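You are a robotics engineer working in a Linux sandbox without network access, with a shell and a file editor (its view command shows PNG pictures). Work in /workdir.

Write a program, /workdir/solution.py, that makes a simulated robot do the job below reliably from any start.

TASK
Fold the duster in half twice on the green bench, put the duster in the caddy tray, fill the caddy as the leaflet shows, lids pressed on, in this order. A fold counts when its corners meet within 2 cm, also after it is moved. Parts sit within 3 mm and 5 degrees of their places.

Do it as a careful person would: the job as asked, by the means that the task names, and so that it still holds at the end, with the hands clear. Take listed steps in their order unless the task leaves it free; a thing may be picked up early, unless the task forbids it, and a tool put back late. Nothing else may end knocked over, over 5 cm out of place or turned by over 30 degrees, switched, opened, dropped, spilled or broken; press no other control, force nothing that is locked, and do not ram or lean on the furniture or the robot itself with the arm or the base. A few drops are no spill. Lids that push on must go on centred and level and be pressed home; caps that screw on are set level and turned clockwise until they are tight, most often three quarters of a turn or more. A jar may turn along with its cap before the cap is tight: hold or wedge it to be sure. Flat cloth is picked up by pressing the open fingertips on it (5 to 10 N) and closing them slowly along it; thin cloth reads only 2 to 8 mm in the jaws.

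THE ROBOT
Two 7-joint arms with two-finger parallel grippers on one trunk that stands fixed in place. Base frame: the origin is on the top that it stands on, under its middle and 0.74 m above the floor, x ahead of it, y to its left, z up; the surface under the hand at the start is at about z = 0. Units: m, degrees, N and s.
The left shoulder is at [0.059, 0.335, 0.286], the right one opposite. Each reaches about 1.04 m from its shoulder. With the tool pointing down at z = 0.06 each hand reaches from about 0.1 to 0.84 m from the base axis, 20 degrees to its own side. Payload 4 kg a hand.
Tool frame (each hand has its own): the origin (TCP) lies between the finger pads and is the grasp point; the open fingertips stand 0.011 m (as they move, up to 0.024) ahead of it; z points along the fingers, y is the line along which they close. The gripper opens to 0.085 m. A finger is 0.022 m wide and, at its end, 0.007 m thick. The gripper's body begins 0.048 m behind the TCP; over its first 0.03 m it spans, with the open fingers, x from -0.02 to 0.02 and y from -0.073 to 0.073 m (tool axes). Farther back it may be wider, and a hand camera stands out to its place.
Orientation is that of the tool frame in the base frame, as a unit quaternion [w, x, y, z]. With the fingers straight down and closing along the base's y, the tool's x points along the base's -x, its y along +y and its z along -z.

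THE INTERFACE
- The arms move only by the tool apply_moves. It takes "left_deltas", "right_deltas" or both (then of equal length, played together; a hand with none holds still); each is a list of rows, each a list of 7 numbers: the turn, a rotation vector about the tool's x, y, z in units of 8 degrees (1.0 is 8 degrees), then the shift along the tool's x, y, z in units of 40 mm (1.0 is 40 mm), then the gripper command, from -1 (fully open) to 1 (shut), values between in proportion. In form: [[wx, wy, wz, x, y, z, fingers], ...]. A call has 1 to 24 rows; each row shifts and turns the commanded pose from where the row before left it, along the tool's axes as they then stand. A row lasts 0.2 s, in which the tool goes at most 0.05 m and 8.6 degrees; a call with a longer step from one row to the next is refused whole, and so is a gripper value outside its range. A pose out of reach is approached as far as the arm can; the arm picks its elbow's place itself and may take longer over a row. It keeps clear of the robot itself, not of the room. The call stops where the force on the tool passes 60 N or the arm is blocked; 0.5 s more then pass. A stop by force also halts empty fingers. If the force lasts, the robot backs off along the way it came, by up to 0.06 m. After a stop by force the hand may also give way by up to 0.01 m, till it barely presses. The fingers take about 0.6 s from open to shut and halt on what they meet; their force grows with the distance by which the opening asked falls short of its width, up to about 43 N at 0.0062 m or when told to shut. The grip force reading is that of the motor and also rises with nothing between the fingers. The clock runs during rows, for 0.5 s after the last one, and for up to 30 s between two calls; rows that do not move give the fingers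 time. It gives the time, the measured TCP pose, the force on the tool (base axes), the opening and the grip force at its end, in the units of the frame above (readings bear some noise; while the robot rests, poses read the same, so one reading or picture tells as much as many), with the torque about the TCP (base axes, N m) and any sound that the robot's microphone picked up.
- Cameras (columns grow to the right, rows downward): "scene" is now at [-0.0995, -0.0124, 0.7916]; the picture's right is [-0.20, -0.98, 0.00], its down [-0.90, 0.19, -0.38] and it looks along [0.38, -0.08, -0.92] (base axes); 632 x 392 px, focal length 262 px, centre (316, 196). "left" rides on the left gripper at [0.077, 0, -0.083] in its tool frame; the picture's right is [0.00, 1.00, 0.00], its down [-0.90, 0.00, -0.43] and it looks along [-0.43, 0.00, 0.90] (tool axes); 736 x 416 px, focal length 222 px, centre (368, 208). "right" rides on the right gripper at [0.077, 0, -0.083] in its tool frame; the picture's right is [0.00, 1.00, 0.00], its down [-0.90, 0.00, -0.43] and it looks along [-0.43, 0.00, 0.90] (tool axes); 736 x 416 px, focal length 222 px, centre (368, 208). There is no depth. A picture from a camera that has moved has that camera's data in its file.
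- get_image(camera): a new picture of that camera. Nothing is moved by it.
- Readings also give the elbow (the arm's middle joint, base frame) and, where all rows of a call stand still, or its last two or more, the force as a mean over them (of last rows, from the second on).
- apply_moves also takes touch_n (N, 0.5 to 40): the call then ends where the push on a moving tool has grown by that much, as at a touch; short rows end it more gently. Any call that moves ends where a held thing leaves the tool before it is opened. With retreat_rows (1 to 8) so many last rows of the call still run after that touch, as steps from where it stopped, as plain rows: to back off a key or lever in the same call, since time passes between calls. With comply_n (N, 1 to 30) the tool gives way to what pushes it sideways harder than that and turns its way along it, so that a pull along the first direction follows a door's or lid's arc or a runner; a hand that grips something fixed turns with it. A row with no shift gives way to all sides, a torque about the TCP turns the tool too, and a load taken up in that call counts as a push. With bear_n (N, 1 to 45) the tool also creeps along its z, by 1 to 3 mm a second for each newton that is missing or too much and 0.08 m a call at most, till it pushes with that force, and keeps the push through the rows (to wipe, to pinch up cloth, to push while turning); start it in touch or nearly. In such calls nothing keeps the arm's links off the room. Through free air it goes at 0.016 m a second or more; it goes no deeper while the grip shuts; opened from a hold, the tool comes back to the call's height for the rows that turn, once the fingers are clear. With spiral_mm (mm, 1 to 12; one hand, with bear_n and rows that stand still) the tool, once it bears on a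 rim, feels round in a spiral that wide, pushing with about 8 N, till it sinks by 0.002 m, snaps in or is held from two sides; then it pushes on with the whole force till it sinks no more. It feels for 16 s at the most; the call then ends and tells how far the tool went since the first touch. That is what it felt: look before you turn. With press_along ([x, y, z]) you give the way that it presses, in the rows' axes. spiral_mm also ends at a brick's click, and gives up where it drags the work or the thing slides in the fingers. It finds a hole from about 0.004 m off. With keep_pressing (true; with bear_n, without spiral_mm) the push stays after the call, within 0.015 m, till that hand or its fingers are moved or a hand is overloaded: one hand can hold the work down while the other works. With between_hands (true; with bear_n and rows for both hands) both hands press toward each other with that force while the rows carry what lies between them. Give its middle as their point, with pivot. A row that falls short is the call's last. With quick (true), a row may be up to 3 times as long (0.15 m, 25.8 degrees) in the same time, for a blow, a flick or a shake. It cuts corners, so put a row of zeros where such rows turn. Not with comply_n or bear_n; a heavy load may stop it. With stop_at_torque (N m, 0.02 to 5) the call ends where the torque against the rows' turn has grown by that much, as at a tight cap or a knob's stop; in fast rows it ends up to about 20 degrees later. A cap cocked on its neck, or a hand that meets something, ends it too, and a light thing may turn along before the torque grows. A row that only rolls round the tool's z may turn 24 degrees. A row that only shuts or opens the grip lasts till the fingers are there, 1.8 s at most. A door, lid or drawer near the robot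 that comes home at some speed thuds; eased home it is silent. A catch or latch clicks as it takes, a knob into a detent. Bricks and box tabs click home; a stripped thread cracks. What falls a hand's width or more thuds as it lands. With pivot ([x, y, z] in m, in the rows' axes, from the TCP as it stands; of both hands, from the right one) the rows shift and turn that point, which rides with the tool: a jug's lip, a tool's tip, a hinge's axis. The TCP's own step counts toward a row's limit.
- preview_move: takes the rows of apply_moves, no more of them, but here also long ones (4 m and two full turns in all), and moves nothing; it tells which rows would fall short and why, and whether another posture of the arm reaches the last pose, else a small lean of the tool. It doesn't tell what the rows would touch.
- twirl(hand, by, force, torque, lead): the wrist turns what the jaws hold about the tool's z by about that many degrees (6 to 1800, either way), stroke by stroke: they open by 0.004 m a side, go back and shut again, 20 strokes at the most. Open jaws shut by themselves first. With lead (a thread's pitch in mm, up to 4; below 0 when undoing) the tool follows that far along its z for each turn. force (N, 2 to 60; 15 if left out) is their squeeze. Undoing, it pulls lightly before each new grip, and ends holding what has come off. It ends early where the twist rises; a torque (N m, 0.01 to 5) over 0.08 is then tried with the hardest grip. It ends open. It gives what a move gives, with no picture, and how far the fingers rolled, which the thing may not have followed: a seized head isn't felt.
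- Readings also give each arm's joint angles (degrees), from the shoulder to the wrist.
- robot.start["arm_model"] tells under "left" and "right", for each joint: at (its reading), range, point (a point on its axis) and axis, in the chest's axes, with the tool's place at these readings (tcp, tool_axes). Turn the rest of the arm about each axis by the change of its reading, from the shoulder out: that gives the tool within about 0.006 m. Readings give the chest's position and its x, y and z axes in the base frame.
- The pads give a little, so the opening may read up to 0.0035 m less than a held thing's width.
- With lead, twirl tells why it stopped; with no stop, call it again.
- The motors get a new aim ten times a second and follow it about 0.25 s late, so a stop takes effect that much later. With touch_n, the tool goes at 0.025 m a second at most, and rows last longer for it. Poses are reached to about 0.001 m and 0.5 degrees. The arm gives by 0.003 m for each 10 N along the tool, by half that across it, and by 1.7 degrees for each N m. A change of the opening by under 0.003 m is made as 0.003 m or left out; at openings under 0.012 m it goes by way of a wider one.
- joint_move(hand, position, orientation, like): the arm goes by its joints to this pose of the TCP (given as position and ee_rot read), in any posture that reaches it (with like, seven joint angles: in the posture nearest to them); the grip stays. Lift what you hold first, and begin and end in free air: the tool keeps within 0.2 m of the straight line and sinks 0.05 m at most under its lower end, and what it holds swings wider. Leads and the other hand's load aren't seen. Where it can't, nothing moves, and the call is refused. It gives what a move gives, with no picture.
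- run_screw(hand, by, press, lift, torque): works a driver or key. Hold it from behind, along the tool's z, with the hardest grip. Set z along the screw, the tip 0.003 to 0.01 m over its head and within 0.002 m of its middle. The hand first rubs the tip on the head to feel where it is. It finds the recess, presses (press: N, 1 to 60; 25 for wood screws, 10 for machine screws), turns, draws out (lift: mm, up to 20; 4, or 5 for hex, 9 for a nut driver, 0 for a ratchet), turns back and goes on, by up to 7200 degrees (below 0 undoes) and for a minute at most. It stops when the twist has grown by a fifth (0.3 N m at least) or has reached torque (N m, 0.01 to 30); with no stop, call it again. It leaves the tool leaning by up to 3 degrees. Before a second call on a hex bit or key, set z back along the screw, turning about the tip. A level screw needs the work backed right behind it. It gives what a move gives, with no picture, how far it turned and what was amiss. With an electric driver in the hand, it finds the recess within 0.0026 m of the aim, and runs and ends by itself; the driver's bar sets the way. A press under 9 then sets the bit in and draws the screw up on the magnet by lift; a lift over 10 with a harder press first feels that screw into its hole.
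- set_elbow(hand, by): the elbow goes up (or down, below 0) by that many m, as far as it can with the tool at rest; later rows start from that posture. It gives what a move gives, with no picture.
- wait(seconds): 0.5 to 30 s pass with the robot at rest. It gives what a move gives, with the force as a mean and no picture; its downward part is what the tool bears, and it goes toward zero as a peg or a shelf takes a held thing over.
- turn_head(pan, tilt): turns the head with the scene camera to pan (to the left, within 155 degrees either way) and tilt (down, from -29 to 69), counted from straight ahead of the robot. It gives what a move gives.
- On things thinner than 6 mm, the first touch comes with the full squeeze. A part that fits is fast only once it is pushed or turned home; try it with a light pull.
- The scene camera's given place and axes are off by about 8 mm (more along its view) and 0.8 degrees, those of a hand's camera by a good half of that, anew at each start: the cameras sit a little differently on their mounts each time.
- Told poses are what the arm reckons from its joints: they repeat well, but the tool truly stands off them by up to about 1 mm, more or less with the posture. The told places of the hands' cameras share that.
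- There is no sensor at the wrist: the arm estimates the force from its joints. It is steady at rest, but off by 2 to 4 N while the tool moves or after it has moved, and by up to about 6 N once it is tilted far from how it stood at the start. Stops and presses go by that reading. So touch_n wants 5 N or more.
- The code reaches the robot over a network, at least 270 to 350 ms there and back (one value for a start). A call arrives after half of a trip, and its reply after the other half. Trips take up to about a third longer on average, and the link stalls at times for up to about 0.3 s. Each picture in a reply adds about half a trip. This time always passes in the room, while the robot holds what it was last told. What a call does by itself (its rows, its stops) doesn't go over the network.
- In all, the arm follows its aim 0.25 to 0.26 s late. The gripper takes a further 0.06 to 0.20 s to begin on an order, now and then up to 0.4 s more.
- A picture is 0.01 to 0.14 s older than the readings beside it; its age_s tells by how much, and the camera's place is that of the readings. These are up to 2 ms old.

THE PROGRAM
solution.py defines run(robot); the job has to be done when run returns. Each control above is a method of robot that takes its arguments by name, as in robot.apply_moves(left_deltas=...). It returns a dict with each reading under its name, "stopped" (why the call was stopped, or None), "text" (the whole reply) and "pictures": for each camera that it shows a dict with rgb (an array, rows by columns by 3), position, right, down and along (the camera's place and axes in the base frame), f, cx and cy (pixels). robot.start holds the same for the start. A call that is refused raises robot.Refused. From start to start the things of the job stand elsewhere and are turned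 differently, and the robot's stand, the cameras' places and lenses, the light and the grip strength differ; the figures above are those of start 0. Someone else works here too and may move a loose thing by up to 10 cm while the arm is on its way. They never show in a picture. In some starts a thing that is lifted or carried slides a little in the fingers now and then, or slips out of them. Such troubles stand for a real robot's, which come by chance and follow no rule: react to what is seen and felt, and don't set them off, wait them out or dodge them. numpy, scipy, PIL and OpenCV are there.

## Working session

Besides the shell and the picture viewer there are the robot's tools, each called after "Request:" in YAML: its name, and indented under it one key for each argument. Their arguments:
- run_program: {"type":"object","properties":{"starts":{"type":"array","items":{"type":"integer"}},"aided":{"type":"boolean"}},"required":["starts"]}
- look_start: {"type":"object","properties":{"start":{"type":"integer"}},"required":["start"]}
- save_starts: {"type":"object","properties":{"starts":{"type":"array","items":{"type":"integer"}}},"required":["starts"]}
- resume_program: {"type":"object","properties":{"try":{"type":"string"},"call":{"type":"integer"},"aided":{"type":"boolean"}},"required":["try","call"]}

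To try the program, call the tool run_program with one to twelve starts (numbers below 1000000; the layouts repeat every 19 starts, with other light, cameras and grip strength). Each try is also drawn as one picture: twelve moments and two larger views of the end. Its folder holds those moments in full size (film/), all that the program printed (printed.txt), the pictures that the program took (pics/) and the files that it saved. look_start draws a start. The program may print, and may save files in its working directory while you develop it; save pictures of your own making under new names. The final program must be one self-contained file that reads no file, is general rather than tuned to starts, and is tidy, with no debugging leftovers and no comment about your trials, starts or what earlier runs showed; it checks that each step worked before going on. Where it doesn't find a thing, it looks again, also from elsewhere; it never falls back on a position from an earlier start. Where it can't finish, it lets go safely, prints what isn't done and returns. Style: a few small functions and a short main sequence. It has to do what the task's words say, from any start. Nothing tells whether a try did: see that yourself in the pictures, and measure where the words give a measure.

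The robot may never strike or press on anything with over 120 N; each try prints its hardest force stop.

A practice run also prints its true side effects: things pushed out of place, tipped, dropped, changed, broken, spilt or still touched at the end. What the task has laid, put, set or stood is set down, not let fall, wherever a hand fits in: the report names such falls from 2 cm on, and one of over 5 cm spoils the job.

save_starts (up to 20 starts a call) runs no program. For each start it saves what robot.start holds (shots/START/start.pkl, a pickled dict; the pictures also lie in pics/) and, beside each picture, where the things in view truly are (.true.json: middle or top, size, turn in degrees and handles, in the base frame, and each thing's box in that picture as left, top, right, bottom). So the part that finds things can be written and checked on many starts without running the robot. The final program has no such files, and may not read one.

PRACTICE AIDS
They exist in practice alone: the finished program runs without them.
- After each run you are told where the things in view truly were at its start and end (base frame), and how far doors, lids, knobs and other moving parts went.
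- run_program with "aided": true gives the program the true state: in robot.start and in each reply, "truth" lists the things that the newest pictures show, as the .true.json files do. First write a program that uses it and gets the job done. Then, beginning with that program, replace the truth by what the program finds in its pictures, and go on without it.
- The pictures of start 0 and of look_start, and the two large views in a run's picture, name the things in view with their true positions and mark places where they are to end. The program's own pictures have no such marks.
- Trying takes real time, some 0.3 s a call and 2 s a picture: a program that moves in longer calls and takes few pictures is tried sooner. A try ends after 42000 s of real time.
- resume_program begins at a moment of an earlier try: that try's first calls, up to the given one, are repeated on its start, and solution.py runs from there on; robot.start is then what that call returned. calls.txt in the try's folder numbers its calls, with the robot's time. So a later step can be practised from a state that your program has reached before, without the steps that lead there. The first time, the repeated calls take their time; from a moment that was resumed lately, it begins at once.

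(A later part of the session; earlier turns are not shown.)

```bash
cd /workdir && python3 - <<'EOF'
import re
p='src/30_rig.py'; s=open(p).read()
s=s.replace('''    def gaps(self, centres, radii):
        """Smallest gap from sets of balls to the room and the loose things."""
        distances = [room_distance(centres, self.board[:3, 3])]
        for part in self.parts:
            if part.frame is not None:''','''    def gaps(self, centres, radii, ignore=()):
        """Smallest gap from sets of balls to the room and the loose things."""
        distances = [room_distance(centres, self.board[:3, 3])]
        for part in self.parts:
            if part.frame is not None and part not in ignore:''')
s=s.replace('''    def clearance(self, hand, q, alone=False):
        """Smallest gap to the room, the loose things and the robot itself, per posture."""
        centres, radii = self.body(hand, q)
        gaps = [self.gaps(centres, radii), self.own_gaps(centres, radii)]
        if not alone:
            other = HANDS[hand == "left"]
''','''    def clearance(self, hand, q, ignore=()):
        """Smallest gap to the room, the loose things and the robot itself, per posture. Parts or hands may be ignored."""
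        centres, radii = self.body(hand, q)
        gaps, other = [self.gaps(centres, radii, ignore), self.own_gaps(centres, radii)], HANDS[hand == "left"]
        if other not in ignore:
''')
s=s.replace('alone=False','ignore=()').replace('alone=True','ignore=HANDS').replace(', alone)',', ignore)')
s=s.replace('def straight_route(self, hand, frames):','def straight_route(self, hand, frames, ignore):')
s=s.replace('rough_rows(frames)[0], -0.002)[1][0] > 2','rough_rows(frames)[0], -0.002, ignore)[1][0] > 2')
s=s.replace('def travel(self, hand, *frames, speed=0.2):','def travel(self, hand, *frames, speed=0.2, ignore=()):')
s=s.replace('self.straight_route(hand, frames):','self.straight_route(hand, frames, ignore):')
s=s.replace('self.traces(hand, rough_rows(frames)[0])[0]], frames[0])','self.traces(hand, rough_rows(frames)[0], ignore)[0]], frames[0])')
open(p,'w').write(s)
p='dev/why.py'; s=open(p).read(); s=s.replace('why_trace(self,h,rows,True)','why_trace(self,h,rows,HANDS)'); open(p,'w').write(s)
EOF
grep -n "ignore" src/30_rig.py | cut -c1-150
cat > src/60_plan.py <<'EOF'
# ---------------------------------------------------------------- planning how to move a part

HAND = "right"


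@dataclass
class Move:
    """How a part is to be held, as the tool's pose in its frame, and where it is to go."""
    part: Part
    grip: np.ndarray
    width: float
    goal: np.ndarray = None
    homeward: bool = False

    @property
    def opening(self):
        return min(self.width + 0.016, FULL_OPEN)

    @property
    def load(self):
        points = apply(inv(self.grip), self.part.shape.hull[::3])
        return np.c_[points, np.zeros(len(points))]


def backed(tool, by=0.045):
    return shifted(tool, -by * unit(tool[..., :3, 2] - Z))


def fitness(rig, move, tools):
    """Cost of gripping or letting go at these tool poses; infinite where the arm has no room or reach."""
    cost = (angle_between(tools[:, :3, 2], -Z) / 35) ** 2 + 6 * np.abs(tools[:, 2, 1])
    cost[tools[:, 2, 2] > -0.4] = np.inf
    for back, jaws in ((0, move.width), (0, move.opening), (0.02, move.opening), (0.045, move.opening)):
        live = np.nonzero(np.isfinite(cost))[0]
        joints = rig.arms[HAND].elbow_up(backed(tools[live], back))
        centres, radii = arm_balls(joints, backed(tools[live], back), hand_balls(jaws))
        span, room = norm(joints[:, 2] - joints[:, 0]), rig.gaps(centres, radii, [move.part])
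        aside = rig.gaps(centres + 0.012 * Z, radii, [move.part])
        fine = (span > 0.256) & (span < 0.7) & (room > 0.0008) & (rig.own_gaps(centres, radii) > 0.012)
        cost[live] += np.where(fine, np.exp(-np.maximum(aside, 0) / 0.005) + 0.3 * np.exp((0.256 - span) / 0.015), np.inf)
    return cost


def picks_of(rig, part):
    """Ways to take a part where it lies: cost, move and the grip's turn about the part's axis, the cheapest first."""
    picks = []
    for height, width, spins in part.holds:
        for pitch, (depth, aside) in itertools.product((0, 15, 22, *range(30, 140, 15)), REACHES_IN):
            for lean in {pitch, -pitch}:
                axes = downward(0, lean)
                grip = pose(Z * height - axes @ (np.sign(lean) * aside, 0, fingertip(width) - depth), axes)
                grips = np.array([spun(spin) @ grip for spin in spins])
                if (part.frame @ grips)[:, 2, 2].min() < -0.4:
                    costs = 0.008 / depth + 3 * (width > 0.07) + fitness(rig, Move(part, grip, width), part.frame @ grips)
                    picks += [(costs[i], Move(part, grips[i], width), spins[i]) for i in np.argsort(costs)[:4] if costs[i] < np.inf]
    return sorted(picks, key=lambda pick: pick[0])


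REACHES_IN = (0.011, 0), (0.007, 0), (0.004, 0), (0.002, 0.005)    # how far the pads go past the hold, and aside


def free_spots(rig, part):
    """Level places, clear of other things and handy for the arm, nearest to the part first."""
    spots = apply(rig.board, [(x, y, 0) for x in np.arange(-0.2, 0.2, 0.02) for y in np.arange(-0.5, 0.5, 0.02)])
    spots[:, 2] = ground(rig, spots)
    around = spots[:, None] + [(part.size / 2 + 0.012) * heading(a) for a in range(0, 360, 30)]
    reach = norm((spots - rig.arms[HAND].points[1])[:, :2])
    fine = (ground(rig, around) == spots[:, 2:]).all(axis=1) & (spots[:, 2] < 0.02) & (reach > 0.29) & (reach < 0.62)
    fine &= room_distance(spots + 0.12 * Z, rig.board[:3, 3]) > 0.075
    for other in rig.parts:
        if other is not part and other.frame is not None:
            fine &= norm((spots - other.middle(other.frame))[:, :2]) > (part.size + other.size) / 2 + 0.015
    spots, chosen = spots[fine], []
    for spot in spots[np.argsort(norm(spots - part.frame[:3, 3]))]:
        if len(chosen) < 5 and all(norm(spot - other) > 0.09 for other in chosen):
            chosen.append(spot)
    return chosen


def goals_of(rig, part, spin, tilt, spot):
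    """Poses for a part gripped with this turn: at home, or else resting on a spot, tipped about the line of the jaws."""
    if spot is None:
        return np.array([rig.caddy @ part.home @ spun(yaw) for yaw in range(0, 360, 30 if part.round else 180)])
    turns = Rotation.from_euler("ZYZ", [(yaw, t, -spin) for yaw in range(0, 360, 30) for t in {tilt, -tilt}], degrees=True)
    return rested(rig, part, np.tile(spot, (len(turns), 1)), turns)


def options(rig, part):
    """Moves that have room at both ends: homeward ones first, then those that stand the part up, then those that lay it."""
    tilt, picks, spots = angle_between(part.frame[:3, 2], Z), picks_of(rig, part), free_spots(rig, part)
    aims = [(0, None)] * bool(tilt < 1) + [(0, spot) for spot in spots]
    aims += [(70 if part.height < 0.02 else 90, spot) for spot in spots if tilt > 45]
    for lie, spot in aims:
        moves = []
        for cost, move, spin in [p for p in picks if angle_between(p[1].grip[:3, 2], -Z) < 66 + lie][:40]:
            goals, pick = goals_of(rig, part, spin, lie, spot), part.frame @ move.grip
            turning = turned_by(inv(pick) @ goals @ move.grip) + turned_by(inv(rig.tool(HAND)) @ pick) / 2
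            costs = cost + turning / 120 + fitness(rig, move, goals @ move.grip)
            moves += [(costs[i], replace(move, goal=goals[i], homeward=spot is None)) for i in np.argsort(costs)[:2] if costs[i] < np.inf]
        yield from [move for _, move in sorted(moves, key=lambda m: m[0])[:10]]


def carry_path(rig, move, pick):
    """Tool poses from the pick to just over the goal, as low as the hand and its load allow."""
    start, end = shifted(pick, 0.015 * Z), shifted(move.goal @ move.grip, (0.025 if move.homeward else 0.015) * Z)
    balls = np.vstack([hand_balls(move.width), move.load])
    for top in np.arange(0.03, 0.25, 0.015):
        path = [shifted(f, Z * max(top - f[2, 3], 0)) for f in (start, end)]
        rows = spaced([np.array(path)], 0.05, 25, ease=False)[0]
        if rig.gaps(apply(rows, balls[:, :3]), balls[:, 3], [move.part]).min() > 0.011:
            break
    return [*path, end]


def plan_move(rig, part):
    """The best move that the arm can play from end to end, with the tool poses on its way."""
    if part.round and abs(part.frame[2, 2]) < 0.999:
        part.frame = part.frame @ spun(bearing(part.frame[2, :2]))
    for move in options(rig, part):
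        pick = part.frame @ move.grip
        path = [backed(pick), pick, *carry_path(rig, move, pick), move.goal @ move.grip]
        rig.opening[HAND] = move.opening
        if len(rig.traces(HAND, rough_rows(path)[0], [part])[0]):
            return move, path
    raise Trouble(f"no way to take the {part.name}")
EOF
python3 - <<'EOF'
p='/workdir/src/55_parts.py'; s=open(p).read()
s=s.replace("holds: list                 # where the fingers may take it: height and width","holds: list                 # where the fingers may take it: height, width and turns about its axis")
s=s.replace("[(0.016, 0.05), (0.022, 0.05)]","[(0.016, 0.05, ALL_ROUND), (0.022, 0.05, ALL_ROUND)]").replace("[(0.005, 0.055)]","[(0.005, 0.055, ALL_ROUND)]")
s=s.replace("[(0.044, 0.03)]","[(0.044, 0.03, ALL_ROUND)]").replace("[(0.023, 0.028)]),","\n                 [(0.023, 0.028, (0, 180)), (0.023, 0.08, (90, 270))]),").replace(", \n",",\n").replace("[(0.036, 0.0228)]","[(0.036, 0.0228, ALL_ROUND)]")
s=s.replace('''@dataclass(eq=False)''','''ALL_ROUND = range(0, 360, 15)


@dataclass(eq=False)''')
s=s.replace('''    @property
    def round(self):''','''    @property
    def size(self):
        return np.ptp(self.shape.hull, axis=0).max()

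    @property
    def round(self):''')
open(p,'w').write(s)
p='/workdir/dev/t_plan.py'; s=open(p).read()
s=s.replace("; p.frame=None\n","\n").replace("rig.travel('right',*path); t2=f.t;","rig.travel('right',*path,ignore=[p]); t2=f.t; p.frame=None;")
open(p,'w').write(s)
EOF
python3 dev/t_plan.py 0 6
```

```text
34:    def gaps(self, centres, radii, ignore=()):
38:            if part.frame is not None and part not in ignore:
48:    def clearance(self, hand, q, ignore=()):
49:        """Smallest gap to the room, the loose things and the robot itself, per posture. Parts or hands may be ignored."""
51:        gaps, other = [self.gaps(centres, radii, ignore), self.own_gaps(centres, radii)], HANDS[hand == "left"]
52:        if other not in ignore:
81:    def follow(self, hand, q, rows, gap, ignore=()):
84:        first, slack = self.clearance(hand, q, ignore), np.full(len(q), 90.0)
89:                clear = self.clearance(hand, moved, ignore) > np.minimum(gap, first[live] + 0.003 * (row - 1))
96:    def traces(self, hand, rows, ignore=()):
99:        q = q[(arm.slack(q) > 0) & (self.clearance(hand, q, ignore) > 0.002)] if len(q) else q
102:        trace, slack = self.follow(hand, q, rows, -0.002, ignore)
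107:    def straight_route(self, hand, frames, ignore):
113:            if slack[0] > 0 and self.follow(hand, trace[:, -1], rough_rows(frames)[0], -0.002, ignore)[1][0] > 2:
119:        options = [self.traces(h, rows, ignore=HANDS) for h, rows in zip(HANDS, rough_rows(*(paths[h] for h in HANDS)))]
212:    def travel(self, hand, *frames, speed=0.2, ignore=()):
214:        if route := self.straight_route(hand, frames, ignore):
216:        elif not self.assume(hand, [t[0] for t in self.traces(hand, rough_rows(frames)[0], ignore)[0]], frames[0]):
start 0
   brown tin       1.6s tilt  25->  0 home 0 pitch   3-> 22 yaw  179-> 180 top 0.060 to [-0.16  0.14  0.01] travel 6
   brown tin       1.8s tilt   0->  0 home 1 pitch   0->  0 yaw  135-> 135 top 0.090 to [ 0.   -0.06  0.02] travel 4
   black tin       1.7s tilt   0->  0 home 1 pitch   0->  0 yaw  166-> 150 top 0.090 to [ 0.   -0.14  0.02] travel 3
   brown lid       1.0s tilt   0->  0 home 1 pitch   0->  0 yaw -112->-105 top 0.075 to [ 0.   -0.06  0.04] travel 5
   black lid       0.7s tilt  22->  0 home 0 pitch   8-> 30 yaw -178-> 180 top 0.060 to [-0.16  0.    0.01] travel 5
   black lid       0.9s tilt   0->  0 home 1 pitch   0->  0 yaw  165-> 165 top 0.105 to [ 0.   -0.14  0.04] travel 3
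   oil bottle      0.6s tilt  93-> 90 home 0 pitch  42-> 45 yaw   -0->  -0 top 0.060 to [-0.08 -0.42  0.01] travel 9
   oil bottle      0.5s tilt  90->  0 home 0 pitch  33-> 60 yaw   -8->  -0 top 0.075 to [-0.08 -0.42  0.  ] travel 5
   travel the right arm has no clear way to [ 0.33 -0.53  0.1 ]
   oil bottle      1.3s tilt   0->  0 home 1 pitch   0->  0 yaw  -90-> -75 top 0.120 to [ 0.07 -0.06  0.02] travel 0
   cleaner bottle  0.6s tilt  93->  0 home 0 pitch  33-> 60 yaw   90->  60 top 0.075 to [-0.12 -0.4   0.  ] travel 6
   cleaner bottle  1.1s tilt   0->  0 home 1 pitch   0->  0 yaw   30->  60 top 0.120 to [ 0.07 -0.1   0.02] travel 4
   cream bottle    1.1s tilt   0->  0 home 1 pitch  15-> 15 yaw   46->  75 top 0.120 to [ 0.07 -0.15  0.02] travel 4
   brush           0.6s tilt  17->  0 home 0 pitch  49-> 60 yaw  -35->  -0 top 0.060 to [-0.12 -0.4   0.  ] travel 6
   brush           0.6s tilt   0->  0 home 1 pitch   0->  0 yaw   -0->  90 top 0.075 to [-0.07 -0.08  0.02] travel 4
   knob            0.8s tilt  95-> 90 home 0 pitch   5->  0 yaw   91->  90 top 0.041 to [-0.06 -0.3   0.01] travel 4
   knob            0.6s tilt  90->  0 home 0 pitch  30-> 60 yaw   90->  90 top 0.075 to [-0.06 -0.32  0.  ] travel 3
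   knob            1.1s tilt   0->  0 home 1 pitch   0->  0 yaw   90->  90 top 0.075 to [-0.07 -0.15  0.02] travel 4
  total 157
start 6
   brown tin       1.7s tilt   0->  0 home 1 pitch   0->  0 yaw  -54-> -75 top 0.090 to [ 0.   -0.06  0.02] travel 6
   black tin       1.5s tilt   0->  0 home 1 pitch   0->  0 yaw  -12->  -0 top 0.090 to [ 0.   -0.14  0.02] travel 4
   brown lid       0.7s tilt   0->  0 home 1 pitch  22-> 22 yaw    7->  15 top 0.075 to [ 0.   -0.06  0.04] travel 3
   black lid       0.6s tilt  22->  0 home 0 pitch  23-> 45 yaw    4->  -0 top 0.060 to [-0.14  0.08  0.01] travel 4
   black lid       0.9s tilt   0->  0 home 1 pitch   0->  0 yaw   -0->  -0 top 0.075 to [ 0.   -0.14  0.04] travel 4
   oil bottle      0.6s tilt  91->  0 home 0 pitch  31-> 60 yaw   90->  30 top 0.075 to [-0.16 -0.36  0.  ] travel 10
   oil bottle      1.3s tilt   0->  0 home 1 pitch   0->  0 yaw   45->  45 top 0.165 to [ 0.07 -0.06  0.02] travel 4
   cleaner bottle  1.1s tilt   0->  0 home 1 pitch  15-> 15 yaw  117-> 120 top 0.120 to [ 0.07 -0.1   0.02] travel 5
   cream bottle    1.2s tilt   0->  0 home 1 pitch   0->  0 yaw   99->  90 top 0.120 to [ 0.07 -0.15  0.02] travel 3
   brush           0.4s tilt  83->  0 home 0 pitch  24-> 60 yaw   95->  60 top 0.045 to [ 0.02 -0.34  0.  ] travel 3
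   brush           0.9s tilt   0->  0 home 1 pitch   0->  0 yaw  -30-> -90 top 0.090 to [-0.07 -0.08  0.02] travel 13
   knob            1.0s tilt   0->  0 home 1 pitch   0->  0 yaw  -91-> -90 top 0.090 to [-0.07 -0.15  0.02] travel 3
  total 126
```

```bash
cd /workdir && python3 - <<'EOF'
p='/workdir/src/60_plan.py'; s=open(p).read()
s=s.replace('''        return np.c_[points, np.zeros(len(points))]


def backed(tool, by=0.045):
    return shifted(tool, -by * unit(tool[..., :3, 2] - Z))
''','''        return np.c_[points, np.zeros(len(points))]

    def backed(self, tool, share=1.0):
        """The pose from which the hand closes in on this one, just clear of the part."""
        return shifted(tool, -share * (0.03 + self.part.height / 2) * unit(tool[..., :3, 2] - Z))
''')
s=s.replace("(0.02, move.opening), (0.045, move.opening)","(0.4, move.opening), (1, move.opening)").replace("backed(tools[live], back)","move.backed(tools[live], back)")
s=s.replace('''        pick = part.frame @ move.grip
        path = [backed(pick), pick, *carry_path(rig, move, pick), move.goal @ move.grip]''','''        pick, place = part.frame @ move.grip, move.goal @ move.grip
        path = [move.backed(pick), pick, *carry_path(rig, move, pick), place, move.backed(place)]''')
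s=s.replace('''REACHES_IN = (0.011, 0), (0.007, 0), (0.004, 0), (0.002, 0.005)    # how far the pads go past the hold, and aside


''','').replace('''HAND = "right"
''','''HAND = "right"
REACHES_IN = (0.011, 0), (0.007, 0), (0.004, 0), (0.002, 0.005)    # how far the pads go past a hold, and aside of it
''')
open(p,'w').write(s)
p='/workdir/dev/t_plan.py'; s=open(p).read()
s=s.replace("[*path[1:],backed(path[-1])]","path[1:]")
open(p,'w').write(s)
p='/workdir/src/55_parts.py'; s=open(p).read()
s=s.replace('''    frame: np.ndarray = None    # where it was last seen
''','''    lying: float = 90           # its tilt when it lies on its side
    frame: np.ndarray = None    # where it was last seen
''')
s=s.replace("(0.023, 0.08, (90, 270))]),","(0.023, 0.08, (90, 270))], 87),").replace("[(0.036, 0.0228, ALL_ROUND)])","[(0.036, 0.0228, ALL_ROUND)], 97)")
s=s.replace('''def guesses(''','''def settled(rig, part, frame):
    """The pose in which the part truly rests, if this one is close to it; else None."""
    tilt = angle_between(frame[:3, 2], Z)
    rest = min((0, part.lying, 180), key=lambda rest: abs(rest - tilt))
    exact = about(part.middle(frame), pose((0, 0, 0), turn(np.cross(Z, frame[:3, 2]) + 1e-9, rest - tilt))) @ frame
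    drop = apply(exact, part.shape.hull)[:, 2].min() - ground(rig, part.middle(frame)[None])[0]
    return shifted(exact, -drop * Z) if abs(rest - tilt) < 7 and abs(drop) < 0.005 else None


def guesses(''')
s=s.replace("return pose(part.middle(frame)) @ nudge(values) @ shifted(frame, -part.middle(frame))","return about(part.middle(frame), nudge(values)) @ frame")
open(p,'w').write(s)
p='/workdir/src/10_geom.py'; s=open(p).read()
s=s.replace('''def apply(frame''','''def about(point, motion):
    return pose(point) @ motion @ pose(-point)


def apply(frame''')
open(p,'w').write(s)
EOF
cat > src/70_fill.py <<'EOF'
# ---------------------------------------------------------------- filling the caddy

# Places to look from: x and y from the caddy's middle, height, yaw and lean.
SURVEY = {"right": [(0, -0.08, 0.17, 0, -10), (-0.11, -0.25, 0.2, 0, -12), (-0.05, -0.34, 0.18, -90, -15),
                    (-0.10, 0.02, 0.17, -90, -15), (-0.08, -0.10, 0.18, -180, 0)],
          "left": [(-0.07, 0.15, 0.17, 180, -15), (-0.05, 0.08, 0.17, 270, -15)]}
FLAT, CLOSE = (0.004, 0.004, 0.0002, 0.002, 0.002, 0.1), (10, 7, 5, 3, 3, 2, 2)


def view(rig, hand, place):
    rig.travel(hand, pose(rig.board[:3, 3] + place[:3], downward(*place[3:])))
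    return look(rig, hand)


def survey(rig, parts, pictures=None):
    """Find these parts anew."""
    rig.jaws({HAND: FULL_OPEN})
    find_parts(rig, parts, pictures or [view(rig, HAND, place) for place in SURVEY[HAND]], [p for p in rig.parts if p not in parts])
    for part in parts:
        if part.frame is not None and (rest := settled(rig, part, part.frame)) is not None:
            part.frame = rest


def take(rig, move, path):
    """Look closely from just above the part, then grip it."""
    part = move.part
    rig.jaws({HAND: move.opening})
    rig.travel(HAND, *path, ignore=[part])
    flat = settled(rig, part, part.frame) is not None
    frame, quality = refine(part, part.frame, [look(rig, HAND)], FLAT if flat else (0.003, 0.003, 0.001, 0.03, 0.03, 0.05), CLOSE)
    note(rig, 'close', part, frame, quality, part.frame)
    if quality < 0.25:
        raise Trouble(f"the {part.name} is not where it was")
    part.frame = frame
    pick = frame @ move.grip
    rig.glide({HAND: [move.backed(pick, 0.8)]}, 0.08)
    if rig.glide({HAND: [pick]}, 0.025, touch_n=7) and norm(rig.tool(HAND)[:3, 3] - pick[:3, 3]) > 0.003:
        raise Trouble(f"the fingers met something beside the {part.name}")
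    rig.jaws({HAND: move.width - 0.007}, 6)
    info(rig, HAND, 'gripped')
    if abs(rig.width(HAND) - move.width + 0.001) > 0.004:
        raise Trouble(f"the {part.name} is not in the fingers")
    grip = inv(frame) @ rig.tool(HAND)
    move.grip = shifted(grip, -grip[:3, 1] * (grip[:3, 1] @ grip[:3, 3]))


def check_grip(rig, move):
    """See how the part sits in the fingers."""
    part, tool, picture = move.part, rig.tool(HAND), look(rig, HAND)
    held = inv(move.grip)

    def moved(values):
        return about(part.middle(held), nudge(values)) @ held

    values, borne = fit_edges([(part.shape, picture)], lambda v: [tool @ moved(v)], (0.002, 0.0004, 0.001, 0.005, 0.04, 0.005), CLOSE)
    log('  inhand', rig.robot.n, (values[:3] * 1000).round(2), np.degrees(values[3:]).round(1), borne.round())
    note(rig, 'held', part, tool @ moved(values), 0, tool @ held)
    move.grip = inv(moved(values))


def put(rig, move):
    """Lower the part onto its goal, feeling for the pocket if it lands on the rim, and let go."""
    place = move.goal @ move.grip
    rig.settle(HAND, shifted(place, 0.016 * Z), 0.0003)
    touched = rig.glide({HAND: [shifted(place, -0.004 * Z)]}, 0.012, touch_n=6)
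    log('  touched', touched, ((rig.tool(HAND) - place)[:3, 3] * 1000).round(1), rig.force(HAND))
    if move.homeward and rig.tool(HAND)[2, 3] - place[2, 3] > 0.005:
        rig.play({HAND: [[0] * 6 + [rig.command(HAND)]] * 4}, bear_n=10, spiral_mm=4, press_along=(-rig.tool(HAND)[2, :3]).tolist())
        log('  spiral', ((rig.tool(HAND) - place)[:3, 3] * 1000).round(1), rig.force(HAND), rig.state['text'][-400:])
    rig.jaws({HAND: move.opening}, 4)
    rig.load[HAND] = np.zeros((0, 4))
    move.part.frame = move.goal
    rig.glide({HAND: [move.backed(rig.tool(HAND))]}, 0.08)
    frame, quality = refine(move.part, move.goal, [look(rig, HAND)], (0.002, 0.002, 0.002, 0.05, 0.05, 0.05), CLOSE)
    note(rig, 'put', move.part, frame, quality, move.goal)


def press_lid(rig, part):
    """Push a lid home with the shut fingertips on its middle."""
    yaw = bearing(-rig.tool(HAND)[:3, 0])
    top = pose(apply(part.frame, Z * part.height) + Z * fingertip(0), downward(yaw))
    rig.jaws({HAND: 0})
    rig.travel(HAND, shifted(top, 0.02 * Z), top, ignore=rig.parts)
    rig.glide({HAND: [shifted(top, -0.004 * Z)]}, 0.012, touch_n=6)
    log('  lid touch', ((rig.tool(HAND) - top)[:3, 3] * 1000).round(1), rig.force(HAND))
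    for force in (15, 30, 45):
        rig.play({HAND: [[0] * 6 + [1]] * 8}, bear_n=force)
        log('  lid press', force, ((rig.tool(HAND) - top)[:3, 3] * 1000).round(1), rig.force(HAND))
    rig.glide({HAND: [shifted(top, 0.03 * Z)]}, 0.05)
    rig.jaws({HAND: FULL_OPEN})
    frame, quality = refine(part, part.frame, [look(rig, HAND)], (0.002, 0.002, 0.002, 0.05, 0.05, 0.05), CLOSE)
    note(rig, 'pressed', part, frame, quality, part.frame)


def move_part(rig, part):
    move, path = plan_move(rig, part)
    log(part.name, 'call', rig.robot.n, 't', rig.robot.t, 'home', move.homeward, 'tilt', round(angle_between(part.frame[:3, 2], Z)),
        'pitch', [round(angle_between(p[:3, 2], -Z)) for p in (path[0], path[-1])], 'yaw', [round(bearing(-p[:3, 0])) for p in (path[0], path[-1])])
    take(rig, move, path)
    rig.load[HAND] = move.load
    rig.glide({HAND: carry_path(rig, move, rig.tool(HAND))}, 0.12)
    check_grip(rig, move)
    put(rig, move)
    return move.homeward
EOF
cat > dev/exp7.py <<'EOF'
def truth_of(rig,part,m):
    T=rig.robot.truth or []; T=T['things'] if isinstance(T,dict) else T
    T=[t for t in T if t['name'].split()[-1]==part.name.split()[-1] and t['name'].split()[0] in('small','polish','shine') and ('bottle' not in part.name or part.name in t['name'])]
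    return min(T,key=lambda t:norm(m-t['centre'])) if T else None
def note(rig,tag,part,frame,q,ref):
    m=part.middle(frame); T=truth_of(rig,part,m)
    log(' ',tag,rig.robot.n,'q',round(q,2),'d',((m-part.middle(ref))*1000).round(1),'ang',round(angle_between(frame[:3,2],ref[:3,2]),1),*(['true-est',((T['centre']-m)*1000).round(1),'tilt',T['tilt']] if T else []))
def run(robot):
    rig=Rig(Spy(robot))
    rig.board=rig.caddy=find_station([look(rig,'scene')])
    rig.glide({h:[pose(level(rig.tool(h)[:3,3],.24),downward())] for h in HANDS})
    rig.travel('left',pose(rig.board[:3,3]+[-.02,.5,.2],downward(0,-15)))
    P,T=zip(*[(view(rig,HAND,p),rig.tool(HAND)) for p in SURVEY[HAND]])
    calibrate(rig,HAND,P,T,.02); log('caddy',rig.caddy[:3,3],bearing(rig.caddy[:3,0]))
    rig.parts=leaflet_parts(); survey(rig,rig.parts,P)
    for part in rig.parts:
        for k in range(5):
            try:
                if part.frame is None: survey(rig,[part])
                if part.frame is None: break
                if move_part(rig,part):
                    if 'lid' in part.name: press_lid(rig,part)
                    break
            except Trouble as e:
                log('TROUBLE',e); print(part.name,e)
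                rig.load[HAND]=np.zeros((0,4)); rig.jaws({HAND:min(rig.width(HAND)+.016,.085)}); rig.glide({HAND:[shifted(rig.tool(HAND),Z*.06)]}); part.frame=None
    view(rig,HAND,SURVEY[HAND][0])
EOF
python3 dev/t_plan.py 3 5 8 10 13 15 16 | grep -v "home 1 pitch   0->  0" | cut -c1-130; dev/build.sh dev/exp7.py
```

```text
start 3
   brown lid       0.7s tilt   0->  0 home 1 pitch  22-> 22 yaw -149->-150 top 0.075 to [ 0.   -0.06  0.04] travel 3
   black lid       0.8s tilt   0->  0 home 1 pitch  15-> 15 yaw -137->-150 top 0.060 to [ 0.   -0.14  0.04] travel 4
   oil bottle      0.6s tilt  92->  0 home 0 pitch  35-> 60 yaw   85-> 120 top 0.075 to [ 0.1  -0.34  0.  ] travel 7
   cleaner bottle  0.6s tilt  91->  0 home 0 pitch  31-> 60 yaw   90->  60 top 0.075 to [-0.08 -0.36  0.  ] travel 8
   brush           0.5s tilt   0->  0 home 1 pitch  45-> 45 yaw  -76-> -90 top 0.075 to [-0.07 -0.08  0.02] travel 4
   knob            1.1s tilt   0->  0 home 1 pitch  15-> 15 yaw  -59-> -60 top 0.090 to [-0.07 -0.15  0.02] travel 4
  total 117Traceback (most recent call last):
  File "/workdir/dev/t_plan.py", line 7, in <module>
    rig.travel('left',pose(c+[-.02,.5,.2],downward(0,-15))); rig.travel('right',pose(c+[-.05,-.34,.18],downward(-90,-15)))
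                                                             ~~~~~~~~~~^^^^^^^^^^^^^^^^^^^^^^^^^^^^^^^^^^^^^^^^^^^^^^^^^^^
  File "/tmp/all.py", line 434, in travel
    raise Trouble(f"the {hand} arm has no clear way to {frames[0][:3, 3].round(2)}")
Trouble: the right arm has no clear way to [ 0.36 -0.55  0.18]
```

```bash
cd /workdir && python3 - <<'EOF'
p='/workdir/dev/t_plan.py'; s=open(p).read()
s=s.replace("rig.travel('left',pose(c+[-.02,.5,.2],downward(0,-15))); rig.travel('right',pose(c+[-.05,-.34,.18],downward(-90,-15)))",
"""rig.glide({h:[pose(level(rig.tool(h)[:3,3],.24),downward())] for h in HANDS}); rig.travel('left',pose(c+[-.02,.5,.2],downward(0,-15)))
    for v in SURVEY['right']:
        t=f.t
        try: rig.travel('right',pose(c+v[:3],downward(*v[3:]))); print(round(f.t-t),end=' ')
        except Trouble as e: print(e)
    if s not in FR: print('start',s); continue""").replace("ns=load_src()","ns=load_src('/workdir/dev/why.py')")
open(p,'w').write(s)
p='/workdir/dev/why.py'; s=open(p).read()
s=s.replace("room_distance(centres,rig.caddy","room_distance(centres,rig.board"); open(p,'w').write(s)
EOF
python3 dev/t_plan.py 5 8 10 13 15 16 1 2 4 7 9 11 12 14 17 18| grep -v "home 1 pitch   0->  0" | cut -c1-170
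```

```text
3 2 13 3 4 start 5
   black tin       1.5s tilt  23->  0 home 0 pitch   7-> 30 yaw  177-> 180 top 0.060 to [-0.16  0.1   0.01] travel 4
   brown lid       0.7s tilt   0->  0 home 1 pitch  22-> 22 yaw -145->-150 top 0.075 to [ 0.   -0.06  0.04] travel 3
   black lid       0.8s tilt   0->  0 home 1 pitch  15-> 15 yaw -153->-150 top 0.075 to [ 0.   -0.14  0.04] travel 3
   oil bottle      1.2s tilt   0->  0 home 1 pitch  15-> 15 yaw -164->-135 top 0.120 to [ 0.07 -0.06  0.02] travel 3
   cleaner bottle FAIL no way to take the cleaner bottle [ 0.571 -0.509  0.016] 92
   cream bottle    1.0s tilt  92-> 90 home 0 pitch   2->  0 yaw  -89-> -90 top 0.043 to [ 0.06 -0.3   0.01] travel 4
   cream bottle    0.6s tilt  90->  0 home 0 pitch  30-> 60 yaw   90->  90 top 0.075 to [ 0.06 -0.34  0.  ] travel 8
   brush           0.7s tilt  17->  0 home 0 pitch  14-> 30 yaw  -17-> -30 top 0.075 to [-0.2  -0.38  0.  ] travel 6
   knob            0.9s tilt  94-> 90 home 0 pitch   4->  0 yaw  -87-> -90 top 0.041 to [-0.1  -0.3   0.01] travel 4
   knob            0.6s tilt  90->  0 home 0 pitch  30-> 60 yaw   90->  60 top 0.075 to [-0.1  -0.32  0.  ] travel 8
  total 142
2 2 4 3 4 start 8
   brown lid       0.7s tilt   0->  0 home 1 pitch  22-> 22 yaw -180-> 180 top 0.075 to [ 0.   -0.06  0.04] travel 3
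   black lid       0.8s tilt   0->  0 home 1 pitch  15-> 15 yaw -146->-135 top 0.060 to [ 0.   -0.14  0.04] travel 4
   cleaner bottle  1.2s tilt   0->  0 home 1 pitch  15-> 15 yaw -143->-120 top 0.105 to [ 0.07 -0.1   0.02] travel 3
   cream bottle    0.6s tilt  91->  0 home 0 pitch  31-> 60 yaw   94->  60 top 0.075 to [-0.1  -0.34  0.  ] travel 8
   brush           0.4s tilt  85-> 90 home 0 pitch  35-> 30 yaw  -13-> -30 top 0.045 to [-0.15 -0.35  0.01] travel 5
   brush           0.6s tilt  90-> 90 home 0 pitch   0->  0 yaw  -30-> -30 top 0.031 to [-0.13 -0.35  0.01] travel 3
   brush           0.6s tilt  90-> 90 home 0 pitch   0->  0 yaw  -30-> -30 top 0.031 to [-0.11 -0.35  0.01] travel 2
   brush           0.6s tilt  90-> 90 home 0 pitch   0->  0 yaw  -30-> -30 top 0.031 to [-0.09 -0.35  0.01] travel 2
  total 111
2 2 4 3 4 start 10
   black tin       1.3s tilt  25->  0 home 0 pitch  10-> 15 yaw  179-> 180 top 0.060 to [-0.16  0.06  0.01] travel 4
   brown lid       0.7s tilt  19->  0 home 0 pitch  13-> 30 yaw -163-> 180 top 0.060 to [-0.14  0.    0.01] travel 3
   oil bottle      0.9s tilt  91-> 90 home 0 pitch   1->  0 yaw   90->  90 top 0.042 to [ 0.06 -0.3   0.01] travel 7
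   oil bottle      1.4s tilt  90->  0 home 0 pitch  30-> 60 yaw   90->  90 top 0.075 to [ 0.04 -0.44  0.  ] travel 4
   oil bottle      1.3s tilt   0->  0 home 1 pitch  15-> 15 yaw   60->  60 top 0.165 to [ 0.07 -0.06  0.02] travel 4
   brush           0.7s tilt   0->  0 home 1 pitch  22-> 22 yaw   13->  90 top 0.075 to [-0.07 -0.08  0.02] travel 5
   knob            1.1s tilt   0->  0 home 1 pitch  15-> 15 yaw  153-> 165 top 0.090 to [-0.07 -0.15  0.02] travel 5
  total 116
2 2 4 3 4 start 13
   black tin       1.5s tilt  25->  0 home 0 pitch   3-> 22 yaw  177-> 180 top 0.060 to [-0.16  0.12  0.01] travel 4
   brown lid       0.8s tilt   0->  0 home 1 pitch  15-> 15 yaw -177->-165 top 0.075 to [ 0.   -0.06  0.04] travel 3
   oil bottle      1.4s tilt   0->  0 home 1 pitch  15-> 15 yaw -104-> -90 top 0.105 to [ 0.07 -0.06  0.02] travel 4
   cream bottle    0.5s tilt  93-> 90 home 0 pitch  42-> 45 yaw   -1->  -0 top 0.060 to [-0.1  -0.42  0.01] travel 10
   cream bottle    0.5s tilt  90->  0 home 0 pitch  33-> 60 yaw   -8->  -0 top 0.075 to [-0.1  -0.44  0.  ] travel 5
   brush           0.7s tilt   0->  0 home 1 pitch  15-> 15 yaw -176-> -90 top 0.090 to [-0.07 -0.08  0.02] travel 5
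   knob            0.9s tilt  94-> 90 home 0 pitch   4->  0 yaw  -90-> -90 top 0.041 to [-0.08 -0.32  0.01] travel 4
   knob            0.9s tilt  90-> 90 home 0 pitch   0->  0 yaw  -90-> -90 top 0.043 to [-0.08 -0.3   0.01] travel 2
   knob            0.6s tilt  90->  0 home 0 pitch  30-> 60 yaw   90->  90 top 0.075 to [-0.08 -0.32  0.  ] travel 10
  total 158
2 2 4 3 4 start 15
   brown lid       0.6s tilt  15->  0 home 0 pitch  30-> 45 yaw    5->  -0 top 0.060 to [-0.14  0.08  0.01] travel 6
   black lid       0.8s tilt   0->  0 home 1 pitch  15-> 15 yaw    4->  15 top 0.075 to [ 0.   -0.14  0.04] travel 5
   oil bottle      0.7s tilt  92->  0 home 0 pitch  32-> 60 yaw   90->-150 top 0.075 to [-0.04 -0.34  0.  ] travel 16
   cleaner bottle  1.2s tilt   0->  0 home 1 pitch  15-> 15 yaw  -59-> -75 top 0.120 to [ 0.07 -0.1   0.02] travel 4
   brush           0.5s tilt  88->  0 home 0 pitch  28-> 60 yaw   59->  30 top 0.060 to [-0.16 -0.34  0.  ] travel 7
   knob FAIL no way to take the knob [ 0.138 -0.385  0.014] 93
  total 137
2 4 4 3 4 start 16
   brown tin       1.6s tilt  27->  0 home 0 pitch   5-> 22 yaw  179-> 180 top 0.075 to [-0.16  0.14  0.01] travel 4
   brown lid       0.8s tilt   0->  0 home 1 pitch  15-> 15 yaw -164->-150 top 0.075 to [ 0.   -0.06  0.04] travel 3
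   oil bottle      1.1s tilt   0->  0 home 1 pitch  15-> 15 yaw  -42-> -30 top 0.120 to [ 0.07 -0.06  0.02] travel 5
   cleaner bottle  1.3s tilt  92-> 90 home 0 pitch   2->  0 yaw  -90-> -90 top 0.043 to [ 0.08 -0.3   0.01] travel 4
   cleaner bottle  0.6s tilt  90->  0 home 0 pitch  30-> 60 yaw   90->  90 top 0.075 to [ 0.08 -0.34  0.  ] travel 7
   cleaner bottle  1.2s tilt   0->  0 home 1 pitch  15-> 15 yaw   60->  60 top 0.090 to [ 0.07 -0.1   0.02] travel 5
   brush           0.9s tilt  23->  0 home 0 pitch  21-> 22 yaw   34->  30 top 0.059 to [-0.12 -0.4   0.  ] travel 4
   knob            0.9s tilt  95-> 90 home 0 pitch   5->  0 yaw   93->  90 top 0.042 to [-0.06 -0.3   0.01] travel 4
   knob            0.7s tilt  90->  0 home 0 pitch  30-> 60 yaw   90->  90 top 0.075 to [-0.06 -0.32  0.  ] travel 3
  total 131
2 2 4 3 4 start 1
2 2 4 3 4 start 2
3 2 13 3 4 start 4
2 4 4 3 4 start 7
6 14 13 4 4 start 9
3 14 13 4 4 start 11
2 2 4 3 4 start 12
2 2 4 3 4 start 14
6 14 13 4 4 start 17
2 2 4 3 4 start 18
```

Request:
run_program:
  starts: [0,6]
  aided: true

```text
start 0: the program ran to its end; ended at 738 s after 368 calls; force stops 0; side effects: none; picture: runs/014_start0/film.png
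truly, at the start (base frame, m): duster middle [0.365, 0.42, 0.017], its own corners [[0.29, 0.347, 0.012], [0.268, 0.432, 0.014], [0.429, 0.43, 0.001], [0.409, 0.327, 0.001]], 25% lying open; green bench top [0.375, -0.085, 0.0], turned 90.0 degrees; caddy tray top [0.415, -0.028, 0.018], turned 90.0 degrees; small oil bottle middle [0.147, -0.386, 0.015], turned -90.0 degrees; small cleaner bottle middle [0.269, -0.431, 0.015], turned 180.0 degrees; small cream bottle middle [0.278, -0.203, 0.053], turned 119.0 degrees; polish tin middle [0.195, 0.052, 0.022], turned -177.0 degrees; polish tin middle [0.272, -0.048, 0.026], turned 83.0 degrees; shine brush middle [0.187, -0.301, 0.023], turned 127.0 degrees; polish knob middle [0.357, -0.447, 0.014], turned -37.0 degrees; polish lid middle [0.466, -0.357, 0.017], turned 21.0 degrees; polish lid middle [0.201, -0.122, 0.016], turned -10.0 degrees; care caddy middle [0.415, -0.107, 0.026], turned -90.0 degrees; caddy board middle [0.365, -0.155, 0.006], turned -90.0 degrees; caddy leaflet middle [0.664, -0.065, 0.133], turned -93.0 degrees
truly, at the end (base frame, m): duster middle [0.365, 0.42, 0.017], its own corners [[0.29, 0.347, 0.012], [0.268, 0.432, 0.014], [0.429, 0.43, 0.001], [0.409, 0.327, 0.001]], 25% lying open; green bench top [0.375, -0.085, 0.0], turned 90.0 degrees; caddy tray top [0.416, -0.027, 0.018], turned 90.0 degrees; small oil bottle middle [0.486, -0.16, 0.059], turned -151.0 degrees; small cleaner bottle middle [0.487, -0.208, 0.059], turned 159.0 degrees; small cream bottle middle [0.485, -0.257, 0.059], turned 133.0 degrees; polish tin middle [0.419, -0.249, 0.032], turned 88.0 degrees; shine brush middle [0.35, -0.183, 0.034], turned -90.0 degrees; polish knob middle [0.35, -0.259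, 0.041], turned 81.0 degrees; polish lid middle [0.419, -0.171, 0.042], turned 10.0 degrees; polish lid middle [0.419, -0.249, 0.042], turned -7.0 degrees; care caddy middle [0.416, -0.106, 0.026], turned -90.0 degrees; caddy board middle [0.365, -0.155, 0.006], turned -90.0 degrees; leather coin purse middle [0.405, 0.596, 0.008], turned -4.0 degrees; caddy leaflet middle [0.664, -0.065, 0.133], turned -93.0 degrees; balm tin middle [0.275, 0.596, 0.008], turned -85.0 degrees
truly, parts that move: brown mailer right inner wall turns from 90 (shut) to 0 (open) degrees: 0 at the start, 0 to 0 on the way, 0 at the end; brown mailer right back ear turns from 90 (shut) to 0 (open) degrees: 0 at the start, 0 to 0 on the way, 0 at the end
black lid no way to take the black lid
black lid no way to take the black lid
black lid no way to take the black lid
oil bottle the right arm has no clear way to [ 0.34 -0.53  0.13]
brush the right arm has no clear way to [ 0.3  -0.51  0.08]

start 6: the program ran to its end; ended at 560 s after 261 calls; force stops 0; side effects: none; picture: runs/014_start6/film.png
truly, at the start (base frame, m): duster middle [0.351, 0.312, 0.018], its own corners [[0.27, 0.253, 0.003], [0.262, 0.338, 0.017], [0.457, 0.339, 0.001], [0.426, 0.237, 0.001]], 25% lying open; green bench top [0.375, -0.185, 0.0], turned 90.0 degrees; caddy tray top [0.415, -0.128, 0.018], turned 90.0 degrees; small cleaner bottle middle [0.213, -0.439, 0.053], turned -131.0 degrees; small cream bottle middle [0.378, -0.417, 0.053], turned -77.0 degrees; polish tin middle [0.216, -0.031, 0.026], turned -171.0 degrees; polish tin middle [0.275, -0.105, 0.026], turned -167.0 degrees; shine brush middle [0.443, -0.52, 0.014], turned 6.0 degrees; polish knob middle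 [0.312, -0.48, 0.035], turned 154.0 degrees; polish lid middle [0.24, -0.338, 0.017], turned 67.0 degrees; polish lid middle [0.2, -0.24, 0.015], turned 103.0 degrees; caddy board middle [0.365, -0.255, 0.006], turned -90.0 degrees; care caddy middle [0.415, -0.207, 0.026], turned -90.0 degrees; caddy leaflet middle [0.652, -0.183, 0.133], turned -89.0 degrees
truly, at the end (base frame, m): duster middle [0.351, 0.312, 0.018], its own corners [[0.27, 0.253, 0.003], [0.262, 0.338, 0.017], [0.457, 0.339, 0.001], [0.426, 0.237, 0.001]], 25% lying open; green bench top [0.375, -0.185, 0.0], turned 90.0 degrees; caddy tray top [0.416, -0.128, 0.018], turned 90.0 degrees; small oil bottle middle [0.486, -0.261, 0.059], turned -14.0 degrees; small cleaner bottle middle [0.487, -0.31, 0.059], turned -129.0 degrees; small cream bottle middle [0.486, -0.358, 0.059], turned -71.0 degrees; polish tin middle [0.418, -0.27, 0.032], turned -173.0 degrees; polish tin middle [0.419, -0.349, 0.032], turned -174.0 degrees; shine brush middle [0.443, -0.52, 0.014], turned 6.0 degrees; polish knob middle [0.35, -0.359, 0.041], turned 163.0 degrees; polish lid middle [0.418, -0.27, 0.042], turned 80.0 degrees; polish lid middle [0.419, -0.349, 0.042], turned 101.0 degrees; care caddy middle [0.416, -0.207, 0.026], turned -90.0 degrees; caddy board middle [0.365, -0.255, 0.006], turned -90.0 degrees; caddy leaflet middle [0.652, -0.183, 0.133], turned -89.0 degrees; leather coin purse middle [0.405, 0.496, 0.008], turned -4.0 degrees
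truly, parts that move: brown mailer right inner wall turns from 90 (shut) to 0 (open) degrees: 0 at the start, 0 to 0 on the way, 0 at the end; brown mailer right outer wall turns from 90 (shut) to 0 (open) degrees: -0 at the start, -0 to -0 on the way, -0 at the end; brown mailer right lid wing turns from 90 (shut) to 0 (open) degrees: 0 at the start, 0 to 0 on the way, 0 at the end
brush the brush is not where it was
brush the brush is not where it was
brush the brush is not where it was
brush the brush is not where it was
brush the brush is not where it was
```

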